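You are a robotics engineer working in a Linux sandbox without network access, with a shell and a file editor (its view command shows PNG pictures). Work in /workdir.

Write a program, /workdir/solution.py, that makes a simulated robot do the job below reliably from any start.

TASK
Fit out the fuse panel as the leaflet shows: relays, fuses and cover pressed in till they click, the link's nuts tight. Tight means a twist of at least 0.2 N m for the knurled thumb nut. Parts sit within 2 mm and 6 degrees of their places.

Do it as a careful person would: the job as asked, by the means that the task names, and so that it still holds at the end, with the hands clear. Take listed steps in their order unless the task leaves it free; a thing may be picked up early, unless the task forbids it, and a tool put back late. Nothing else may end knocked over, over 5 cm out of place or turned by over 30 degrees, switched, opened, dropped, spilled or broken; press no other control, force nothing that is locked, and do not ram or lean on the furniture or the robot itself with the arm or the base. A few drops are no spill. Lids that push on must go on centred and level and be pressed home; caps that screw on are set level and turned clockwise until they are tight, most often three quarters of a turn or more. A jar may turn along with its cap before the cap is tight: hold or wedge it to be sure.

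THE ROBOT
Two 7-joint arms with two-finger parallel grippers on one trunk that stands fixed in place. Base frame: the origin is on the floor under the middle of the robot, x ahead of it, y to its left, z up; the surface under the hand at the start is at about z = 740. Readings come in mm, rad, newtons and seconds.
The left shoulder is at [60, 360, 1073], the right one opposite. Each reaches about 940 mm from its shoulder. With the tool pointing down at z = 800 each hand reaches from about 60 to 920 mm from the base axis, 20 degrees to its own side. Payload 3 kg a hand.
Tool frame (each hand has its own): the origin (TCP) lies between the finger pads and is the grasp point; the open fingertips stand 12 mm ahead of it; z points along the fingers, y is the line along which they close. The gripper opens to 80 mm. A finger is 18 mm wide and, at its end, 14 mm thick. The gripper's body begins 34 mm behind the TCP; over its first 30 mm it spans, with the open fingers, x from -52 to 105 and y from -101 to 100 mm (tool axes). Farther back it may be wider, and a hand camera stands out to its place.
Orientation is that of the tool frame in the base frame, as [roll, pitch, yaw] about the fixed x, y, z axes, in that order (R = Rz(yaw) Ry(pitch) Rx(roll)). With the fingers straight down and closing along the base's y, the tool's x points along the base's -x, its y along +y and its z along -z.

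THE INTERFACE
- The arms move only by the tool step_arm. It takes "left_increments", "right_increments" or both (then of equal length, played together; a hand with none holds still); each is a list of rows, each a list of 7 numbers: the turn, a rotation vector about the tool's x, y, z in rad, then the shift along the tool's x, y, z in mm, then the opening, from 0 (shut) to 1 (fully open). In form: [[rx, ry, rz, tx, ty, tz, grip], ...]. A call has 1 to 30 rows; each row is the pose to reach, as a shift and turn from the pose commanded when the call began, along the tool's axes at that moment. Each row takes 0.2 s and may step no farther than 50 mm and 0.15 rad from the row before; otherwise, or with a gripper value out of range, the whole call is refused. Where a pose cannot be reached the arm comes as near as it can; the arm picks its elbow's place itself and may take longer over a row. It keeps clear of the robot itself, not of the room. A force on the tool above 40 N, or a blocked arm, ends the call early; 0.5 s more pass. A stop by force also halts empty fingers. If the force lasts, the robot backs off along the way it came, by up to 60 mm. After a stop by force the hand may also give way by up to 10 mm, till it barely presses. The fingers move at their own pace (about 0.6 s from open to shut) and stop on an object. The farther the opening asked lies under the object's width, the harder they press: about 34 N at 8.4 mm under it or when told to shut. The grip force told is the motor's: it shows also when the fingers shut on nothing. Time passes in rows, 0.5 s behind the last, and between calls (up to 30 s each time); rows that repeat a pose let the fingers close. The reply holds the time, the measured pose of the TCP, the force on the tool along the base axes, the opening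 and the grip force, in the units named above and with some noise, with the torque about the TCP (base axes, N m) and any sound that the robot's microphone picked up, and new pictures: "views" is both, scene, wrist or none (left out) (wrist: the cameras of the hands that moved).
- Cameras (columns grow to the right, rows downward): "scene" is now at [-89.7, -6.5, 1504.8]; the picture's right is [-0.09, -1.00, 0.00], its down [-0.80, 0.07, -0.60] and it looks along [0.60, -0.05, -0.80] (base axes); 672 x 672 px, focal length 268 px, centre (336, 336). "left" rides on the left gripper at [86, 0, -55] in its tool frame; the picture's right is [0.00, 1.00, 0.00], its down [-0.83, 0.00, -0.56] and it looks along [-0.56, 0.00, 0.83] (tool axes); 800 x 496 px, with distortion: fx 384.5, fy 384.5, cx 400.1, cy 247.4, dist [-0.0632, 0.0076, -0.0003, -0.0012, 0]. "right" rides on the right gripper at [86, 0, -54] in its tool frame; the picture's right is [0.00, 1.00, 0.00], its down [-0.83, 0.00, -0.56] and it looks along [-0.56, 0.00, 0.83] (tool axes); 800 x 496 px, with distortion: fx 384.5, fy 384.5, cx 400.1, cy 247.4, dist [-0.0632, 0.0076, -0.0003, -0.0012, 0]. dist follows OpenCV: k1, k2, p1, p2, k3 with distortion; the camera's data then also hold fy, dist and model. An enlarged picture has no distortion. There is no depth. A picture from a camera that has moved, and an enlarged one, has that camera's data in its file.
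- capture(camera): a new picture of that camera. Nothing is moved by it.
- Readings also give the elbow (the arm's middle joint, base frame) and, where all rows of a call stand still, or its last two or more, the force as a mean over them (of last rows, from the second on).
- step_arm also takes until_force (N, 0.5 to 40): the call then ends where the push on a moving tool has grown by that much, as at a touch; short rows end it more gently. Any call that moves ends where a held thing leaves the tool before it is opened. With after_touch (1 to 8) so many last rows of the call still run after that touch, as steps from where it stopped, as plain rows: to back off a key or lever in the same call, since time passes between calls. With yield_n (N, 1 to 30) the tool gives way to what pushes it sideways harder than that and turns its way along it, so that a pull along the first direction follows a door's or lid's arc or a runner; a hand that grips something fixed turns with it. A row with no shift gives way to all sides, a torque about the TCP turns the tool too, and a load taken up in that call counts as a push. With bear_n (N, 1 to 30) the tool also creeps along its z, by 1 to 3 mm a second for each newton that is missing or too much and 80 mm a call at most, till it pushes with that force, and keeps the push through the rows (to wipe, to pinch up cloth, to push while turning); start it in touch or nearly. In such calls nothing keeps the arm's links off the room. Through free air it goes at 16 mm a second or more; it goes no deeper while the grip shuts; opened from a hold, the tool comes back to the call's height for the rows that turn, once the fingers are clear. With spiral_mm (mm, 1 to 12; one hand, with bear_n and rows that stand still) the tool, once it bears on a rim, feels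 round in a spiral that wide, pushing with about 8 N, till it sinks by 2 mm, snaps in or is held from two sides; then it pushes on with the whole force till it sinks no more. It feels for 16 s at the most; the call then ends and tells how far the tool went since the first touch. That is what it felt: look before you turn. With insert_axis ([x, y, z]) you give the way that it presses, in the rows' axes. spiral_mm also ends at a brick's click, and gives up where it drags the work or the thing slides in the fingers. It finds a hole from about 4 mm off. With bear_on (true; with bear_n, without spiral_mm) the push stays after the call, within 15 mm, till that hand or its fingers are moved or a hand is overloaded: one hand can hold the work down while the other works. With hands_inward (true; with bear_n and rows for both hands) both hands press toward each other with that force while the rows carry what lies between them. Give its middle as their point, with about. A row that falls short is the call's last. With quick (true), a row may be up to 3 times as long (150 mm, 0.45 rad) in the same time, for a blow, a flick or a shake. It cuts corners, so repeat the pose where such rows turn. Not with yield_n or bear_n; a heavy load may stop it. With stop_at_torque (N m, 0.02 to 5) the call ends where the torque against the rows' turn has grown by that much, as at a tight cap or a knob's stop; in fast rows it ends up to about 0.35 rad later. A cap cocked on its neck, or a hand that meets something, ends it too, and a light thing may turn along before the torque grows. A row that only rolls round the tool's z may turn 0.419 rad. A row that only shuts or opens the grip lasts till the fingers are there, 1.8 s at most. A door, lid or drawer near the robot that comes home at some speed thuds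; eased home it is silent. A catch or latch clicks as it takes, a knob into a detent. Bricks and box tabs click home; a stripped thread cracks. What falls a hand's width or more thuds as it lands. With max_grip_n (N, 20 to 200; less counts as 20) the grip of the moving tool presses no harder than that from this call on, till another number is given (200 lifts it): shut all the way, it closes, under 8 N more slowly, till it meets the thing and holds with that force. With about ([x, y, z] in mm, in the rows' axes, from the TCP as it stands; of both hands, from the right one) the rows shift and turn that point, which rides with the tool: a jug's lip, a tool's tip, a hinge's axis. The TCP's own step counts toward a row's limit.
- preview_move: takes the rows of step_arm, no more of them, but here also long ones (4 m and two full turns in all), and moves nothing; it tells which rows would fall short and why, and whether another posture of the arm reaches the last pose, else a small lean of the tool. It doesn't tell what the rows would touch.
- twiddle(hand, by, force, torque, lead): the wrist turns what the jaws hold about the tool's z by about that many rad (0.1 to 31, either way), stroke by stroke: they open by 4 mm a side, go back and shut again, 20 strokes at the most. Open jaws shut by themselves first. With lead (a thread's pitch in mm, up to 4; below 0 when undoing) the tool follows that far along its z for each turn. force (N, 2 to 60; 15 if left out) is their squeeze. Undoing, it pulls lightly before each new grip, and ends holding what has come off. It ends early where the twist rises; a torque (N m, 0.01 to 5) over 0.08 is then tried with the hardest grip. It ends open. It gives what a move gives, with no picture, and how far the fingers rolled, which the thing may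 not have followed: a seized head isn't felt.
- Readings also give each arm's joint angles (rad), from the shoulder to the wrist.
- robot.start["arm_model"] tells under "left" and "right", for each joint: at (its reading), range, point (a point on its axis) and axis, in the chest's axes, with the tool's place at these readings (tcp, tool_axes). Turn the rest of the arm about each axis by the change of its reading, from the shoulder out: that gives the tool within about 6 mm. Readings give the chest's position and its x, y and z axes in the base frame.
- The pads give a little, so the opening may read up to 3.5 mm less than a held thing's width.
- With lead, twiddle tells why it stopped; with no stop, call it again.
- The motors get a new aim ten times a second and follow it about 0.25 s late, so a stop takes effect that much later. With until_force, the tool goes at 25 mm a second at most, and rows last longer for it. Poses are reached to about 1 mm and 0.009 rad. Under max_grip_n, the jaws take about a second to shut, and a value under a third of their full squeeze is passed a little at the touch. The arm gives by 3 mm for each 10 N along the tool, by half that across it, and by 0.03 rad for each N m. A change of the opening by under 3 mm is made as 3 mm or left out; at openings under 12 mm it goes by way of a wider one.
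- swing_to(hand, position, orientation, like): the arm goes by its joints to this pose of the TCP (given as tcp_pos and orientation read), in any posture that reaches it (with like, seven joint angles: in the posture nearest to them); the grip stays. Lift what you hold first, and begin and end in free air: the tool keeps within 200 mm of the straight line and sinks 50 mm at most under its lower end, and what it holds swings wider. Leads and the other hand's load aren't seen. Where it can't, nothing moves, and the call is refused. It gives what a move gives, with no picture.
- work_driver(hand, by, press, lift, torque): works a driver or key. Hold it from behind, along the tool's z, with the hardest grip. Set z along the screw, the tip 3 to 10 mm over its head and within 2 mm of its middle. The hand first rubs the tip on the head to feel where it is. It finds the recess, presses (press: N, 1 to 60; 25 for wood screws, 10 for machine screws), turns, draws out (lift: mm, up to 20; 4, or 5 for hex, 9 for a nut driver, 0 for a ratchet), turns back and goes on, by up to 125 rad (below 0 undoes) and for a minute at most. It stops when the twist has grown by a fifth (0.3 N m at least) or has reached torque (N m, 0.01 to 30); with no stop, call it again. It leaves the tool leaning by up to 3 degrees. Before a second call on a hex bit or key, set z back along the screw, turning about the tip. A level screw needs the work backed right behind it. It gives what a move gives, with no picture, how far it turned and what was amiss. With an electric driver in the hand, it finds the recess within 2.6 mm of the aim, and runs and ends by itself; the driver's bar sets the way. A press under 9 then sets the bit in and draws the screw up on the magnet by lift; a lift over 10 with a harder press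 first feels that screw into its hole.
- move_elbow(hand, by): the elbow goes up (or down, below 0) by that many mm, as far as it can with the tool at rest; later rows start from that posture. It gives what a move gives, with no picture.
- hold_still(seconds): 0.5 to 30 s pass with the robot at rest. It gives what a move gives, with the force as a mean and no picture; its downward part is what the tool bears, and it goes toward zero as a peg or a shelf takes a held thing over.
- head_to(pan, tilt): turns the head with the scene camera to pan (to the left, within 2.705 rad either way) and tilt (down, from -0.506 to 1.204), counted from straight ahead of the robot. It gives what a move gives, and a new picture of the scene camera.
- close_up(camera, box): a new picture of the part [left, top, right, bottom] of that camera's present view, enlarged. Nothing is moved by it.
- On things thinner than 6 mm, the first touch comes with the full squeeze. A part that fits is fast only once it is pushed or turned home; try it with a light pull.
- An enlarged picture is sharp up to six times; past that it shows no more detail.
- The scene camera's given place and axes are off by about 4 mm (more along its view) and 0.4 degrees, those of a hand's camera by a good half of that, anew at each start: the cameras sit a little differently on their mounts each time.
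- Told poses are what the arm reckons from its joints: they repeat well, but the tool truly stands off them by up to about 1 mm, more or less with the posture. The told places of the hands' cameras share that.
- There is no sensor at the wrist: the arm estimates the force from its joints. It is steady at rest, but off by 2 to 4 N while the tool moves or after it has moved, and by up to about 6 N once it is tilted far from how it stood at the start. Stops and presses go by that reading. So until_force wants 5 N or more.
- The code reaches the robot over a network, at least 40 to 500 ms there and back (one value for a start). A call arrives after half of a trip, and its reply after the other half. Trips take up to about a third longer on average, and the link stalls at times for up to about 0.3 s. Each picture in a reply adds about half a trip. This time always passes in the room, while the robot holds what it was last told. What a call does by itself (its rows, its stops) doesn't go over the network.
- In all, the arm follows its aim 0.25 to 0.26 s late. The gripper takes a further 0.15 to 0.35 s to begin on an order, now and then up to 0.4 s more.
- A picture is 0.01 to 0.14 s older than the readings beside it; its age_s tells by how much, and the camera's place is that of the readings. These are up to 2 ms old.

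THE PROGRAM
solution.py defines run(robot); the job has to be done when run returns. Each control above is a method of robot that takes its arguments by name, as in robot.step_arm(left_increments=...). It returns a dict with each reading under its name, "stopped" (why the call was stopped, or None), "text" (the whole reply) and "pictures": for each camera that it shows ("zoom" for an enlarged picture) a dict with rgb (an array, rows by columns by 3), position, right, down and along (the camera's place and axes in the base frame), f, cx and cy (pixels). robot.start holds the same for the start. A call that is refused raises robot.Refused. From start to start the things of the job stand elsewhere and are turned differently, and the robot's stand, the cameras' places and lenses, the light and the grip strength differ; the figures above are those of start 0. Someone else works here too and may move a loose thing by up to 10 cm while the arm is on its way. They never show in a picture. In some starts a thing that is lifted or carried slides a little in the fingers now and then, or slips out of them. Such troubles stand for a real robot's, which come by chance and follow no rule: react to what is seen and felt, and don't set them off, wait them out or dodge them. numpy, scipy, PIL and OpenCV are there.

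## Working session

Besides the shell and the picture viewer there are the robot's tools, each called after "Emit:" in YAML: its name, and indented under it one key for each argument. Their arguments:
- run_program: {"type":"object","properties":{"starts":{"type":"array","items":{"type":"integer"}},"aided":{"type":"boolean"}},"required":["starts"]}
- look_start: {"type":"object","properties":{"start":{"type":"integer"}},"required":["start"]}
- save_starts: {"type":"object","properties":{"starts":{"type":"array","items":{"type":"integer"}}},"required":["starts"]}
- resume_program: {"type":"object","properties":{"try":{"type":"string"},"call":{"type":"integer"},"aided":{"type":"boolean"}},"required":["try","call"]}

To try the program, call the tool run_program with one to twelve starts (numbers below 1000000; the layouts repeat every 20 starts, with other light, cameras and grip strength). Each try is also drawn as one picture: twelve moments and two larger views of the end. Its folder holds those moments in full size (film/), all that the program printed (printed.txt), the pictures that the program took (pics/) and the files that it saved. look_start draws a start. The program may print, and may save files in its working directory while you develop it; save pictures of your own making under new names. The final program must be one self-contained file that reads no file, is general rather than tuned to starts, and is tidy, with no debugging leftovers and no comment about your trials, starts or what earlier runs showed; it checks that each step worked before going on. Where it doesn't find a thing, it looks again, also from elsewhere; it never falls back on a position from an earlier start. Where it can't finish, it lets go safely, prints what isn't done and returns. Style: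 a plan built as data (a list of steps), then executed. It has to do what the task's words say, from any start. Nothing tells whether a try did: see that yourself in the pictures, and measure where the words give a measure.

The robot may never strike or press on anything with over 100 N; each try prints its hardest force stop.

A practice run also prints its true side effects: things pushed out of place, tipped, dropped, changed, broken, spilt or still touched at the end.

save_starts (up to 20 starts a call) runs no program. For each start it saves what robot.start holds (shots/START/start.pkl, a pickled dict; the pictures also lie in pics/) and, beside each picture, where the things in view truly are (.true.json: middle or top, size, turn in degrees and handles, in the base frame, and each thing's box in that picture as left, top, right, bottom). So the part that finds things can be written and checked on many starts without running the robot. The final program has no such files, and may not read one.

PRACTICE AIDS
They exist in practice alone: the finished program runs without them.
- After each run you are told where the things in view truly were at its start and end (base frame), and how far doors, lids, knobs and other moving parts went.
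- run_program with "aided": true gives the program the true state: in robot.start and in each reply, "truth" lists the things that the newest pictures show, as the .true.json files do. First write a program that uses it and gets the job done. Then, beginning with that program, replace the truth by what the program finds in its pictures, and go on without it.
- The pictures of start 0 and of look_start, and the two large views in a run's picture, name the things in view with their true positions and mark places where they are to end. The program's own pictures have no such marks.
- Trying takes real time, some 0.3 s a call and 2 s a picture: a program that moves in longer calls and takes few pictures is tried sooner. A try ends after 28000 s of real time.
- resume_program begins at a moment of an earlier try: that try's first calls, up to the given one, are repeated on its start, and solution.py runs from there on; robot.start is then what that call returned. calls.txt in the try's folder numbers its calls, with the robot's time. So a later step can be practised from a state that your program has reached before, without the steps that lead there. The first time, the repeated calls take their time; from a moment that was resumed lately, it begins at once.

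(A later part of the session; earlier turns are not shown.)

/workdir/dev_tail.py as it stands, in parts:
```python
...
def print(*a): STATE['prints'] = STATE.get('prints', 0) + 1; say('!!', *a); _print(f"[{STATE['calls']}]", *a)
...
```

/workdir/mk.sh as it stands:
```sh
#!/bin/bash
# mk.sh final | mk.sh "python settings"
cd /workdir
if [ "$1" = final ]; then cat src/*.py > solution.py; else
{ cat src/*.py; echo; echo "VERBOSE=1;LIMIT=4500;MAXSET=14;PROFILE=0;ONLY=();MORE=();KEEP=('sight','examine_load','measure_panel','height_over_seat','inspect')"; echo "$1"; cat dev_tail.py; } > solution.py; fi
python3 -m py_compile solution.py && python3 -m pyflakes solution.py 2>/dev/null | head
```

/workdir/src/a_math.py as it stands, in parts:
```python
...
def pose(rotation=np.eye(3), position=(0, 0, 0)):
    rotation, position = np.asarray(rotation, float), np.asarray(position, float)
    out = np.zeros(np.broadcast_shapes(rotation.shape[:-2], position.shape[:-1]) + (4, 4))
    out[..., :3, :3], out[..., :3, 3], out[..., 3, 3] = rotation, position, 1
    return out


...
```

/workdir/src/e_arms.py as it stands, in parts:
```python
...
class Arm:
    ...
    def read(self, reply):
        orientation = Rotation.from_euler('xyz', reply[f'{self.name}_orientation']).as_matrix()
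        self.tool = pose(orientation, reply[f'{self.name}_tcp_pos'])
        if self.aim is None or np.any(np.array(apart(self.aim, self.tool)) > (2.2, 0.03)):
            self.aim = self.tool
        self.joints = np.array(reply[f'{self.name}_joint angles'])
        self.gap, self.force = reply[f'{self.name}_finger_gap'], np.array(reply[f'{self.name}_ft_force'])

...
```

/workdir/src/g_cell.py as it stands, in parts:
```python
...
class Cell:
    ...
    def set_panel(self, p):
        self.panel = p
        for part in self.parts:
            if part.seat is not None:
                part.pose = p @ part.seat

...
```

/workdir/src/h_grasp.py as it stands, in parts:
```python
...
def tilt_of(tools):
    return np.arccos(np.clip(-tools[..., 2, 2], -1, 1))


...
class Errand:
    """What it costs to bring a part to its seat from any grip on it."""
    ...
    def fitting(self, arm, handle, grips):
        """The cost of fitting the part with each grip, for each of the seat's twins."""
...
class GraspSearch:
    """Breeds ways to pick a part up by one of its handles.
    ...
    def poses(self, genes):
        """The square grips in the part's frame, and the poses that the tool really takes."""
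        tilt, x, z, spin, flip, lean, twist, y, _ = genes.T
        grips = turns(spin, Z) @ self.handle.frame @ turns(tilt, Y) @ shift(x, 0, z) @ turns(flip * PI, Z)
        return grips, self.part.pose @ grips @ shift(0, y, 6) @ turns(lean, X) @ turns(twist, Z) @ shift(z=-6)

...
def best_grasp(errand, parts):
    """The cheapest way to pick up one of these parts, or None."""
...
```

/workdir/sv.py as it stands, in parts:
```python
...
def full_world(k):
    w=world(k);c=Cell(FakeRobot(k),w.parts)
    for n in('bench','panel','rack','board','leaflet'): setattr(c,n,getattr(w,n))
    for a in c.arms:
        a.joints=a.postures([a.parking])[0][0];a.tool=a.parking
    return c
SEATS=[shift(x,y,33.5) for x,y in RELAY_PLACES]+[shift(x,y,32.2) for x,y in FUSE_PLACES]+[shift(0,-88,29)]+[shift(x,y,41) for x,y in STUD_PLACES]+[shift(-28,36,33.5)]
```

```bash
cd /workdir && cat t9.py | sed -n 12,30p; export OMP_NUM_THREADS=1 OPENBLAS_NUM_THREADS=1; cat > t20.py <<'E'
exec(open('sv.py').read())
for k in map(int,sys.argv[1:]):
    c=full_world(k)
    for p,s in zip(c.parts[:10],SEATS): p.seat=s
    c.set_panel(c.panel)
    for i in (10,11):
        part=c.parts[i]
        if part.pose is None: print(k,'lost',end=' | ');continue
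        e=Errand(c,part.kind,SEATS[i]);g=best_grasp(e,[part])
        if g is None: print(k,'NONE',end=' | ');continue
        gr=GraspSearch(e,g.arm,part,g.handle).poses(g.genes[None])[0]
        print(k,g.arm.name[0],'up%.1f'%part.pose[2,2],'h%d'%part.kind.handles.index(g.handle),'c%.1f'%g.cost,'fit%.1f'%min(99,e.fitting(g.arm,g.handle,gr).min()),'t%.2f'%tilt_of(gr[0]),end=' | ');sys.stdout.flush()
    print()
E
(python3 t20.py 0 1 2 3 4 5 6 7 8 9 > o1.txt &  python3 t20.py 10 11 12 13 14 15 16 17 18 19 > o2.txt; wait); cat o1.txt o2.txt
```

```text
            o,w=s.room(g.tool[None],np.array([g.opening]))
            out.append(f"{i}:{g.arm.name[0]}{part.kind.handles.index(g.handle)}{'D' if di==on else 'H' if on<DETOUR_COST else 'x' if on<LONG_DETOUR_COST else 'XX'}{on:.1f}+{g.cost-on:.1f}"+(f"[gap{o[0]:.1f}/{w[0]:.1f} a{g.handle.contact(inverse(part.pose)@g.tool):.0f} t{tilt_of(g.tool):.1f} l{length(g.genes[5:7]):.2f}]" if g.cost-on>3 else ''))
        part.seat=seat;c.set_panel(c.panel)
    print(k,*out,f'{time.process_time()-t:.0f}s',resource.getrusage(0).ru_maxrss//1024,'MB');sys.stdout.flush()
if sys.argv[1]=='p':
    import cProfile,pstats
    cProfile.run('go(8)','/tmp/prof9');pstats.Stats('/tmp/prof9').sort_stats('cumtime').print_stats(30)
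else:
    for k in map(int,sys.argv[1:]): go(k)
0 r up1.0 h0 c0.0 fit0.0 t0.00 | 0 r up1.0 h0 c0.1 fit0.0 t0.00 | 
1 r up1.0 h0 c0.0 fit0.0 t0.00 | 1 l up-0.9 h0 c3.1 fit99.0 t2.31 | 
2 r up1.0 h0 c0.1 fit0.0 t0.00 | 2 r up1.0 h0 c0.1 fit0.0 t0.00 | 
3 r up0.5 h0 c6.0 fit99.0 t0.95 | 3 r up0.4 h0 c5.3 fit99.0 t0.84 | 
4 r up1.0 h0 c0.1 fit0.0 t0.00 | 4 lost | 
5 r up1.0 h0 c0.1 fit0.0 t0.01 | 5 r up1.0 h0 c0.0 fit0.0 t0.00 | 
6 r up-0.8 h0 c6.0 fit99.0 t2.50 | 6 r up-1.0 h0 c6.5 fit99.0 t3.13 | 
7 r up1.0 h0 c0.1 fit0.0 t0.00 | 7 r up1.0 h0 c0.0 fit0.0 t0.00 | 
8 r up1.0 h0 c0.1 fit0.0 t0.00 | 8 r up1.0 h0 c0.1 fit0.0 t0.00 | 
9 r up1.0 h0 c0.1 fit0.0 t0.00 | 9 r up-0.9 h0 c6.2 fit99.0 t2.64 | 
10 r up1.0 h0 c0.0 fit0.0 t0.00 | 10 r up1.0 h0 c0.0 fit0.0 t0.00 | 
11 r up1.0 h0 c0.3 fit0.0 t0.00 | 11 r up1.0 h0 c0.0 fit0.0 t0.00 | 
12 l up-1.0 h1 c6.1 fit99.0 t2.31 | 12 r up1.0 h0 c0.0 fit0.0 t0.00 | 
13 l up1.0 h0 c0.0 fit0.0 t0.00 | 13 l up1.0 h0 c0.0 fit0.0 t0.01 | 
14 r up1.0 h0 c0.2 fit0.0 t0.00 | 14 r up1.0 h0 c0.0 fit0.0 t0.00 | 
15 r up1.0 h0 c0.0 fit0.0 t0.00 | 15 r up-1.0 h1 c7.0 fit99.0 t2.73 | 
16 r up-1.0 h1 c3.1 fit99.0 t2.82 | 16 r up1.0 h0 c0.0 fit0.0 t0.00 | 
17 r up1.0 h0 c0.0 fit0.0 t0.00 | 17 r up1.0 h0 c0.1 fit0.0 t0.00 | 
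18 r up1.0 h0 c0.1 fit0.0 t0.00 | 18 r up1.0 h0 c0.1 fit0.0 t0.00 | 
19 r up1.0 h0 c0.0 fit0.0 t0.00 | 19 r up1.0 h0 c0.0 fit0.0 t0.00 | 
```

```bash
cd /workdir && sed -n 1,40p src/a_math.py; cat src/g_cell.py src/g_look.py
```

```text
"""Fit out the fuse panel: relays, fuses, battery link, thumb nuts and cover.

Lengths are in mm and angles in rad. Poses are 4x4 matrices, in the robot's base
frame unless a name says otherwise. A part's own frame is the one it has once fitted:
x away from the robot, y to the left, z up.
"""
import itertools
from collections import namedtuple
from contextlib import suppress
from functools import cached_property, lru_cache

import cv2
import numpy as np
from scipy.spatial.transform import Rotation

# ---------------------------------------------------------------- poses and boxes

X, Y, Z = np.eye(3)
PI = np.pi


def dot(a, b):
    return np.einsum('...i,...i->...', a, b)


def length(v):
    return np.sqrt(dot(v, v))


def unit(v):
    return v / (length(v)[..., None] + 1e-12)


def largest(v):
    return np.maximum(np.maximum(v[..., 0], v[..., 1]), v[..., 2])


def pose(rotation=np.eye(3), position=(0, 0, 0)):
    rotation, position = np.asarray(rotation, float), np.asarray(position, float)
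    out = np.zeros(np.broadcast_shapes(rotation.shape[:-2], position.shape[:-1]) + (4, 4))
# ---------------------------------------------------------------- the workplace

SPOT = Boxes.spanning([(-8, 8), (-8, 8), (-1, 1)])
PLAIN_FIRST = ('green', 'yellow', 'orange', 'red', 'blue', 'black', 'grey', 'clear')
RECOGNISED = 0.5
EMPTY = 3.0  # fingers that shut closer than this hold nothing
ON_BENCH = (30, 30, 1.5, 1e-4, 1e-4, 1)


def total(groups):
    return sum(groups, Boxes())


def rims(shape):
    """Thin boxes along the four sides of a plate."""
    x, y, z = shape.solid.halves[0]
    return Boxes([shift(x, 0, z), shift(-x, 0, z), shift(0, y, z), shift(0, -y, z)], [(0, y, z)] * 2 + [(x, 0, z)] * 2)


class Cell:
    """The robot, the bench and everything on it."""

    def __init__(self, robot, parts):
        self.robot, self.parts = robot, parts
        self.arms = self.left, self.right = Arm(self, 'left'), Arm(self, 'right')
        self.left.other, self.right.other = self.right, self.left
        self.scene = Camera(self, 'scene')
        self.bench = self.panel = self.rack = self.board = self.leaflet = None
        self.moved = set()  # the shapes of those among them that have left their places
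        self.clicked = False

    def call(self, control, **arguments):
        """Use a control, take in the readings, and notice a click or a part that has left a hand."""
        try:
            reply = getattr(self.robot, control)(**arguments)
        except self.robot.Refused as refusal:
            raise NoWay(f'{control} was refused: {refusal}')
        self.clicked |= 'snap' in reply['text']
        for arm in self.arms:
            arm.read(reply)
        if reply['stopped'] and 'as much as was asked' not in reply['stopped'] and any(arm.load for arm in self.arms):
            self.call('hold_still', seconds=0.6)
        for arm in self.arms:
            if arm.load and arm.gap < EMPTY and not arm.other.opening < EMPTY < arm.other.gap:
                part, arm.load = arm.load, None
                part.lose(arm.tool[:3, 3])
                raise Setback(f'the {part} slipped out of the {arm.name} hand')
        return reply

    def holder(self, part):
        return next((arm for arm in self.arms if arm.load is part), None)

    def hub(self):
        """A place over the bench that both hands reach well."""
        return np.array([450, 0, 900]) if self.bench is None else np.array([self.bench[0, 3] - 130, -20, 900])

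    def inland(self, points):
        """How far behind the bench's front edge the points are."""
        return apply(inverse(self.bench), points)[..., 0] - WORK_AREA[0][0]

    def robot_boxes(self, camera):
        return total((fingers(arm.gap) if camera is arm.camera else arm.boxes()).at(arm.tool) for arm in self.arms)

    def furniture(self):
        """The big things; where one has not been seen yet, all the room that it may take."""
        if self.bench is None:
            arm = self.right
            outmost = min(arm.boxes().at(arm.tool).corners()[:, 1].min(),
                          (arm.chain.balls(arm.joints)[0, :, 1] - arm.chain.ball_radius).min())
            return STAND + UNSEEN_BENCH + UNSEEN_WALL.at(shift(y=min(-530, outmost - 10)))
        leaflet = UNSEEN_LEAFLET.at(self.bench) if self.leaflet is None else LEAFLET.solid.at(self.leaflet)
        return STAND + (BENCH + ROOM).at(self.bench) + leaflet

    def fixtures(self):
        return [(shape, p) for shape, p in ((PANEL, self.panel), (RACK, self.rack), (BOARD, self.board))
                if p is not None]

    def placed(self, but=None):
        """The parts whose places are known, apart from those in the hands."""
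        return [part for part in self.parts if part.pose is not None and part is not but]

    def obstacles(self, but=None):
        return (self.furniture() + total(shape.solid.at(p) for shape, p in self.fixtures())
                + total(part.solid() for part in self.placed(but)))

    def parts_in_view(self, but=None):
        return total(part.kind.shape.opaque.at(part.pose) for part in self.placed(but))

    def screens(self, but=None):
        """What may hide a part from a camera."""
        return total(shape.opaque.at(p) for shape, p in self.fixtures()) + self.parts_in_view(but)

    def lost(self):
        return [part for part in self.parts if part.pose is None and not self.holder(part)]

    def ground(self):
        return BENCH.at(self.bench) + total(shape.solid[:1].at(p) for shape, p in self.fixtures())

    def set_panel(self, p):
        self.panel = p
        for part in self.parts:
            if part.seat is not None:
                part.pose = p @ part.seat

    # ---- finding the fixtures

    def spot_panel(self, pictures):
        """The panel's rough place, by its black blocks in the scene camera's picture."""
        (score, p), = places(patches(pictures, 'black'), PANEL.solid[1:7], shift(z=BENCH_HEIGHT),
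                             ((300, 1000), (-500, 300)), (17,), yaws=np.arange(-12, 13) * 0.04, count=1, rim=22)
        if score < 0.3:
            raise Setback('the panel is not in sight')
        self.bench = raised(p, -17)

    def find_fixture(self, shape, colour, patch, height, pictures, near):
        """Fit a flat thing that lies within a hand's width of a pose."""
        area = [(-130 - half, 130 + half) for half in shape.solid.halves[0, :2]]
        found = places(patches(pictures, colour), patch, near, area, (height,), np.arange(-0.45, 0.46, 0.03), count=2)
        guesses = [raised(p, -height) @ shift(x, y) for _, p in found for x in (-4, 0, 4) for y in (-4, 0, 4)]
        best = fit(shape, guesses, pictures, self.parts_in_view(), colour, freedom=ON_BENCH)[0]
        if best.support < 0.35:
            raise Setback('the panel or one of the boards is not made out')
        return best.pose

    def find_panel(self, pictures):
        near = self.bench if self.panel is None else self.panel
        self.set_panel(self.find_fixture(PANEL, 'black', PANEL.solid[1:7], 20, pictures, near))

    def find_board(self, shape, side, pictures):
        return self.find_fixture(shape, 'wood', shape.solid[:1], 6, pictures, self.bench @ shift(-20, 255 * side))

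    def find_leaflet(self, pictures):
        """First its lower edge, then its ends."""
        flat = dict(freedom=FLAT, slop=1.5)
        guesses = [self.bench @ shift(x, -30) @ turn(yaw * Z)
                   for x in range(120, 200, 6) for yaw in np.arange(-5, 6) * 0.03]
        fits = fit(LEAFLET, guesses, pictures, windows=(4, 3, 2, 1), **flat)
        guesses = [one.pose @ shift(y=y) for one in distinct(fits, 2) for y in range(-130, 131, 5)]
        self.leaflet = fit(LEAFLET, guesses, pictures, windows=(3, 2, 1, 0.7), **flat)[0].pose

    # ---- finding the parts

    def accounted_for(self):
        """The things that could be taken for a part, as far as they are known."""
        fixed = total((shape.solid[1:] + rims(shape)).at(p) for shape, p in self.fixtures())
        parts = total(part.solid() for part in self.placed())
        return (fixed + parts).grown(1.5) + LEAFLET.solid.at(self.leaflet).grown(6)

    def pick_out(self, wanted, pictures, area):
        """Give as many of the wanted parts as these pictures show in an area of the bench their poses."""
        for colour in PLAIN_FIRST:
            missing = [part for part in wanted if part.colour == colour and part.pose is None]
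            if missing and colour == 'clear':
                self.pick_out_cover(missing[0], pictures, area)
            elif missing:
                self.pick_out_colour(missing, pictures, area)

    def pick_out_colour(self, missing, pictures, area):
        colour = missing[0].colour
        kinds = list({part.kind.name: part.kind for part in self.parts if part.colour == colour}.values())
        views = patches(pictures, colour, self.accounted_for(), outlined=colour in ('black', 'grey'))
        for score, spot in places(views, SPOT, self.bench, area, (6, 14, 22, 32, 46), count=len(missing) + 6, rim=30):
            showing = [picture for picture in pictures if picture.shows(spot[:3, 3])]
            taken = total(part.solid() for part in self.placed()).distance(spot[:3, 3]) < 2
            if score < 0.12 or all(part.pose is not None for part in missing):
                return
            if taken or len(showing) < 2:
                continue
            centre = centre_of([view for view in views if view.picture in showing], spot[:3, 3], 20)
            screens = self.screens()
            fits = {kind: recognise(kind, colour, centre, showing, screens, self.ground()) for kind in kinds}
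            kind = max(kinds, key=lambda kind: fits[kind].support)
            p = fits[kind].pose
            free = self.obstacles().distance(p[:3, 3]) > 0
            if fits[kind].support > RECOGNISED and free and has_colour(kind, colour, p, showing, screens):
                for part in [part for part in missing if part.kind is kind and part.pose is None][:1]:
                    part.pose = self.rested(kind, p)

    def rested(self, kind, p):
        """The pose, let down or lifted onto the ground if it is close to that."""
        above = height_over(self.ground(), kind.shape, p)
        return raised(p, -above) if above < 1.5 else p

    def pick_out_cover(self, cover, pictures, area):
        known, screens = self.accounted_for() + PANEL.solid[:1].at(self.panel), self.screens()
        fits = []
        for lying, (half_x, half_z) in ((np.eye(4), COVER_KIND.body[::2]), (turn(PI / 2 * Y), COVER_KIND.body[::-2])):
            found = lid_places(pictures, half_x, 75, self.bench, area, 2 * half_z + 3, known)
            guesses = [p @ shift(x, y, z - half_z) @ turn(tilt * X) @ lying for _, p in found
                       for z, tilt in ((-3, 0), (3, 0), (0, 0.04), (0, -0.04))
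                       for x, y in ((0, 0), (3, 0), (-3, 0), (0, 4), (0, -4))]
            fits += fit(COVER, guesses, pictures, screens, windows=COARSE[2:])
            best = max(fits, key=lambda one: one.evidence)
            fits += fit(COVER, best.pose @ COVER_KIND.lookalikes, pictures, screens, windows=COARSE[2:])
            best = max(fits, key=lambda one: one.evidence)
            if best.support > 0.45:
                break
        if best.support > 0.4:
            p = max((best.pose, best.pose @ HALF_TURN), key=lambda p: label_share(p, pictures))
            cover.pose = self.rested(cover.kind, p)


def label_share(cover, pictures):
    """How yellow the place of the cover's label is, in the picture that shows it best."""
    points = apply(cover, np.array(list(itertools.product([-22.2], np.linspace(-22, 22, 23), np.linspace(-4, 6, 6)))))
    likes = []
    for picture in pictures:
        pixels = picture.project(points)[0]
        if unit(picture.pose[:3, 3] - points.mean(0)) @ cover[:3, 0] < -0.25 and picture.inside(pixels).mean() > 0.6:
            likes.append((sample(picture.likeness('yellow'), pixels) * picture.inside(pixels)).mean())
    return max(likes, default=0.08)


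# ---------------------------------------------------------------- looking

ZONES = {1: ((-235, 240), (60, 440)), -1: ((-235, 240), (-440, -60))}  # where the rack's and the board's parts lie
SLIGHTLY = (3, 3, 1.5, 0.004, 0.004, 0.015)
PLAIN_TO_SEE = 25  # so much of a thing's edges has to be in view for its absence to tell


def tiles(frame, xs, ys):
    return apply(frame, [(x, y, 12) for x in xs for y in ys])


def nearer_arm(cell, point):
    return min(cell.arms, key=lambda arm: length(point[:2] - arm.chain.shoulder[:2]))


def look_round(arm, centres, radius, distance, count):
    """Pictures of these points from several sides."""
    arm.other.park()
    tools, joints, cost, sides = arm.viewpoints(np.mean(centres, axis=0), distance)
    alike, pictures = np.zeros(len(cost)), []
    while len(pictures) < count * len(centres):
        k = np.argmin(cost + 4 * alike + 0.15 * length(joints - arm.joints) + 0.3 * DICE.random(len(cost)))
        if cost[k] >= BARRED:
            raise NoWay(f'the {arm.name} arm finds no place to look from')
        cost[k] = 2 * BARRED
        with suppress(NoWay):
            arm.travel(tools[k], joints[k])
            pictures += [arm.camera.picture_of(centre, radius) for centre in centres]
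            alike = np.maximum(alike, ramp(sides @ sides[k], 0.7, 1))
    if arm.camera.lens.balance is None:
        arm.camera.lens.learn_cast(pictures)
    return pictures


def survey(cell):
    """Find the panel, leaflet, rack, board and parts; if that fails, look again with the head turned."""
    for pan in (None, -0.35, 0.1, -0.15):
        try:
            if pan is not None:
                cell.scene.last_told = told_pose(cell.call('head_to', pan=pan, tilt=0.9)['pictures']['scene'])
            return survey_once(cell)
        except TROUBLES as setback:
            print(f'Looking the bench over: {setback}')
    raise Setback('the workplace is not made out')


def survey_once(cell):
    for arm in cell.arms:
        arm.camera.calibrate()
    cell.panel = cell.rack = cell.board = cell.leaflet = None
    cell.scene.lens = Lens()
    overview = cell.scene.picture_of(np.array([650, -100, BENCH_HEIGHT]), 400)
    cell.scene.lens.learn_cast([overview])
    cell.spot_panel([overview])
    middle = look_round(cell.right, tiles(cell.bench, [40], [0]), 150, 260, 2)
    cell.find_panel(middle)
    cell.scene.lens.error = inverse(overview.told) @ shift(*(cell.panel - cell.bench)[:2, 3]) @ overview.pose
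    cell.bench = cell.panel
    cell.find_leaflet([overview, cell.scene.picture_of(apply(cell.bench, (190, -40, 60)), 280)] + middle)
    for side in (-1, 1):
        survey_zone(cell, side, middle)


def survey_zone(cell, side, more=()):
    """Look the rack (side 1) or the board (side -1) over, with the loose parts round it."""
    arm = cell.left if side > 0 else cell.right
    pictures = look_round(arm, tiles(cell.bench, (-85, 75), (170 * side, 320 * side)), 115, 280, 3)
    wanted = [part for part in cell.parts if part.kind.side == side and part.seat is None and not cell.holder(part)]
    for part in wanted:
        part.lose(None)
    if side > 0:
        cell.rack = cell.find_board(RACK, side, pictures)
    else:
        cell.board = cell.find_board(BOARD, side, pictures)
    cell.pick_out(wanted, pictures + list(more), ZONES[side])


def leads(cell, part, thorough):
    """Places at which to look for a missing part, the likeliest first."""
    if part.last_seen is not None:
        yield part.last_seen
    if part.tint:
        for arm in cell.arms:
            arm.park()
        pictures = [cell.scene.picture_of(centre, 215) for centre in tiles(cell.bench, [0], (-290, 0, 290))]
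        views = patches(pictures, part.colour, cell.accounted_for(), outlined=part.colour in ('black', 'grey'))
        for score, spot in places(views, SPOT, cell.bench, WORK_AREA, (6, 20), count=3, rim=30):
            if score > 0.15:
                yield spot[:3, 3]
    if thorough:
        spots = tiles(cell.bench, (-130, 70), part.kind.side * np.array([130, 320, -50, -260]))
        yield from spots if part.last_seen is None else sorted(spots, key=lambda spot: length(spot - part.last_seen))


def look_for(cell, part, thorough):
    """Search the bench for a part whose place is not known."""
    part.sought = True
    for spot in leads(cell, part, thorough):
        x, y, _ = apply(inverse(cell.bench), spot)
        area = [(max(low, middle - 150), min(high, middle + 150)) for middle, (low, high) in zip((x, y), WORK_AREA)]
        with suppress(NoWay):
            pictures = look_round(nearer_arm(cell, spot), tiles(cell.bench, [x], [y]), 120, 220, 3)
            refresh(cell, pictures, apply(cell.bench, (x, y, 0)), 150)
            if not cell.moved:
                cell.pick_out(cell.lost(), pictures, area)
        relocate(cell)
        if part.pose is not None:
            return


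def is_gone(seen, support=0.3):
    return seen.amount > PLAIN_TO_SEE and seen.support < support


def refresh(cell, pictures, centre, reach):
    """Bring the places of the things round a point up to date."""
    for name, shape in (('panel', PANEL), ('rack', RACK), ('board', BOARD)):
        p = getattr(cell, name)
        if shape.solid.at(p).distance(centre) < reach:
            guesses = [p @ shift(x, y) for x, y in ((0, 0), (5, 0), (-5, 0), (0, 5), (0, -5))]
            seen = fit(shape, guesses, pictures, cell.parts_in_view(), freedom=SLIGHTLY)[0]
            if seen.support > 0.4:
                setattr(cell, name, levelled(seen.pose))
            elif is_gone(seen, 0.2) and seen.amount > 3 * PLAIN_TO_SEE:
                cell.moved.add(shape)
    cell.set_panel(cell.panel)
    for part in cell.placed():
        if part.seat is None and length(part.pose[:3, 3] - centre) < reach + part.kind.shape.size:
            seen = fit(part.kind.shape, [part.pose] + shaken(part.kind.shape, part.pose, 2, 8), pictures,
                       cell.screens(but=part), part.tint, freedom=(5, 5, 5, 0.2, 0.2, 0.2))[0]
            if seen.support > 0.45 and seen.amount > PLAIN_TO_SEE:
                part.pose = seen.pose
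            elif is_gone(seen, 0.33):
                part.lose(part.pose[:3, 3])


def inspect(arm, part):
    """Take a close look at a part that is about to be picked up, and at its surroundings."""
    cell, kind, centre = arm.cell, part.kind, part.pose[:3, 3]
    pictures = look_round(arm, [centre], kind.shape.size + 45, 170 + kind.shape.size / 2, 2)
    refresh(cell, pictures, centre, 60)
    if cell.moved or part.pose is None:
        raise Setback(f'the {part} or its surroundings have been moved')
    screens = cell.screens(but=part)
    seen = fit(kind.shape, part.pose, pictures, screens, part.tint, windows=COARSE[2:])[0]
    other = fit(kind.shape, part.pose @ kind.lookalikes, pictures, screens, part.tint, windows=COARSE[2:])[0]
    if part.tint and max(seen.support, other.support) < 0.62:
        other = recognise(kind, part.tint, part.pose[:3, 3], pictures, screens, cell.ground())
    if other.evidence > 1.1 * seen.evidence + 2:
        seen, part.pose = other, other.pose
    if is_gone(seen, 0.38) or (kind is RELAY_KIND and not has_colour(kind, part.tint, seen.pose, pictures, screens)):
        part.lose(centre)
        raise Setback(f'the {part} no longer lies as it did')


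def relocate(cell):
    """Find again whichever of panel, rack and board has been moved."""
    for shape, side in ((PANEL, 0), (RACK, 1), (BOARD, -1)):
        if shape in cell.moved:
            cell.moved.remove(shape)
            if side:
                survey_zone(cell, side)
            else:
                cell.find_panel(look_round(cell.right, [cell.panel[:3, 3]], 200, 300, 2))


def likeliest(fits, expected):
    """The fit that is best borne out, allowing for how far each is from what was expected."""
    return max(fits, key=lambda one: one.support - np.minimum(apart(one.pose, expected), (6, 0.2)) @ (0.008, 0.8))


def slid_to(part, expected, tool, pictures):
    """The fit of a part that lies flat between the pads, along which it may have slid."""
    shape = part.kind.shape
    flat = dict(colour=part.tint, freedom=(8, 0.2, 8, 0.01, 0.4, 0.01), axes=tool[:3, :3], slop=0.01)
    slides = [shift(x, 0, z) @ turn(a * Y) for x in (0, -4, 4) for z in (0, -4, 4, 8) for a in (0, -0.2, 0.2)]
    rough = fit(shape, tool @ slides @ inverse(tool) @ expected, pictures, windows=COARSE[1:], **flat)
    line_of_sight = unit(expected[:3, 3] - pictures[0].pose[:3, 3])
    guesses = [shift(*(depth * line_of_sight)) @ p for p in [expected] + [one.pose for one in distinct(rough, 3)]
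               for depth in (0, -1.3, 1.3, -2.6, 2.6)]
    return likeliest(fit(shape, guesses, pictures, windows=FINE[2:], **flat), expected)


def examine_load(arm):
    """Measure how the load sits in the fingers."""
    part, shape = arm.load, arm.load.kind.shape
    pictures = [arm.camera.picture_of_part(shape, arm.load_pose())]
    tool = arm.camera.tool_in(pictures[0])
    square = arm.handle is not None and abs(arm.gap + 1 - arm.handle.width) < 2.5
    seen = slid_to(part, tool @ inverse(arm.handle.squared(arm.grip)), tool, pictures) if square else None
    if not square or seen.support < 0.42:
        fits = fit(shape, shaken(shape, arm.load_pose(), 4, 150), pictures, colour=part.tint, windows=(6, 5) + COARSE)
        seen = fit(shape, [p for one in distinct(fits, 4) for p in [one.pose] + shaken(shape, one.pose, 2, 10)],
                   pictures, colour=part.tint)[0]
        arm.handle = None
        if seen.support < 0.42:
            return
    before, arm.grip = arm.grip, inverse(seen.pose) @ tool
    if part.kind is NUT_KIND:
        arm.grip = turn(heading(before @ inverse(arm.grip)) * Z) @ arm.grip
    arm.handle = arm.handle or next((one for one in part.kind.handles if one.holds(arm.grip, arm.gap)), None)
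```

```bash
cd /workdir && grep -n '#\|"""' src/a_math.py src/b_shapes.py src/c_vision.py src/c_vision2.py src/d_chain.py | cut -d: -f3- | cut -c1-150 | sed -n 8,200p; grep -niE 'start [0-9]|trial|debug|earlier run|todo|open\(|pickle|\.save|imwrite' solution.py
```

```text
        """Upright boxes, each given by its (low, high) in x, y and z."""
        """Points (..., 3) in every box's frame: (..., boxes, 3)."""
        """From each point to the nearest box; below zero inside one."""
        """Which points lie behind a box as seen from the eye."""
        """Gap (separating axes, at most `far`) of each box to `other`, for each place of this set."""
# ---------------------------------------------------------------- what the things look like
    """A thing's solid boxes, and points along the edges by which it is recognised."""
        """Edge points between two faces with these normals; a crease weighs less than an outline."""
        """A box with rounded edges; the edges round the face that looks toward `without` are left out."""
        """An outline on a level face."""
    """A fuse or relay: origin in the middle of the body, blades pointing down."""
    """Origin in the middle of the knob; the brass shank points down."""
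    """Only its ends tell where it is lengthwise, so they count for more."""
    """Origin on the bench under the middle of the plate."""
    """Origin under the middle of the sheet's lower edge; the sheet leans back on its stand."""
    """The sharp edges of the two pads as the hand's camera sees them, in the tool frame."""
# The workplace round the panel, in the panel's frame: bench, side wall, back wall and the things left of the rack.
# ---------------------------------------------------------------- pictures and model fitting
    """What has been learnt about one camera: its true seat on the mount and its colour cast."""
        """Take the pale parts of these pictures, which are mostly bench, for neutral."""
    """Pixels and depths of points for a pinhole camera with this pose."""
    """An undistorted picture, its camera, and the parts of the robot that stood in its view."""
        """A mask that is empty where the robot or these boxes appear."""
        """Colours with the dark ones spread out, smoothed by `blur` pixels."""
        """Hue in steps of two degrees, saturation, and brightness against that of the surroundings, all in bytes."""
        """For each pixel, how much it looks like this colour."""
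# Hue and its half width; then where saturation and brightness begin to fit, fit, cease to fit and no longer do.
    """An image's whole numbers as values from 0 to 1."""
    """Bilinear values of an image, from 0 to 1, at pixels (..., 2)."""
    """The edge points of a shape (or every so many), at each of several poses, that the picture should show."""
    """Search across each outline point for the picture's edge: how far off (pixels) and how clear it is."""
    """How many pixels each outline point moves across its edge for a shift of it, and for a turn about an origin."""
    """Pull each guessed pose onto the pictures' edges; returns the fits, the best first.
    """
    """Where the pictures show a colour, known things apart; `outlined` leaves out shadows, which have no sharp rim."""
    """A level map of how much each place looks like the patches' colour, and of how well it was seen at all."""
    """Where a patch with this footprint stands out from its surroundings: (score, pose), best first."""
# ---------------------------------------------------------------- recognising the parts
    """The shortest turn that takes one direction to another."""
    """Orientations that bring each of these directions of a part upward, at evenly spread headings."""
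    """The point near a spot on which the pictures' patches agree."""
    """How much of a part's body shows its colour in the pictures."""
    """The black relay is told from the grey one by its uppermost face, which is not in the shade."""
    """Poses strewn round this one by about `by` mm."""
    """The pose in which a part of this kind best explains the pictures round a spot."""
    """Where the pictures show the four edges of a level rectangle: (score, pose), best first."""
# ---------------------------------------------------------------- the arms' geometry
    """A pad and its slanting shank, in a frame on the pad's face; wider by the stroke that they make."""
    """One arm's kinematics, and balls that enclose its links."""
        """By how much the arm is longer than these tool poses need."""
        """How each link has moved from the model's posture: (n, 7, 4, 4)."""
        """How far a posture is from the joints' limits and from the stretched arm."""
        """Postures near the seeds that reach the targets, and which of them do.
        """
        """For each target, one posture for each swivel: (targets, swivels, 7), and which are usable."""
```

```bash
cd /workdir && ./mk.sh final && cp solution.py final_v1.py && cp -r src src_ctx7 && tail -5 solution.py
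```

```text
        print(f'Stopped: {setback}')
    finally:
        stand_down(cell)
    undone = [f'Not done: {step.name}: {job}' for step in plan for job in step.jobs if not job.done]
    print('\n'.join(undone) or 'The panel is fitted out.')
```

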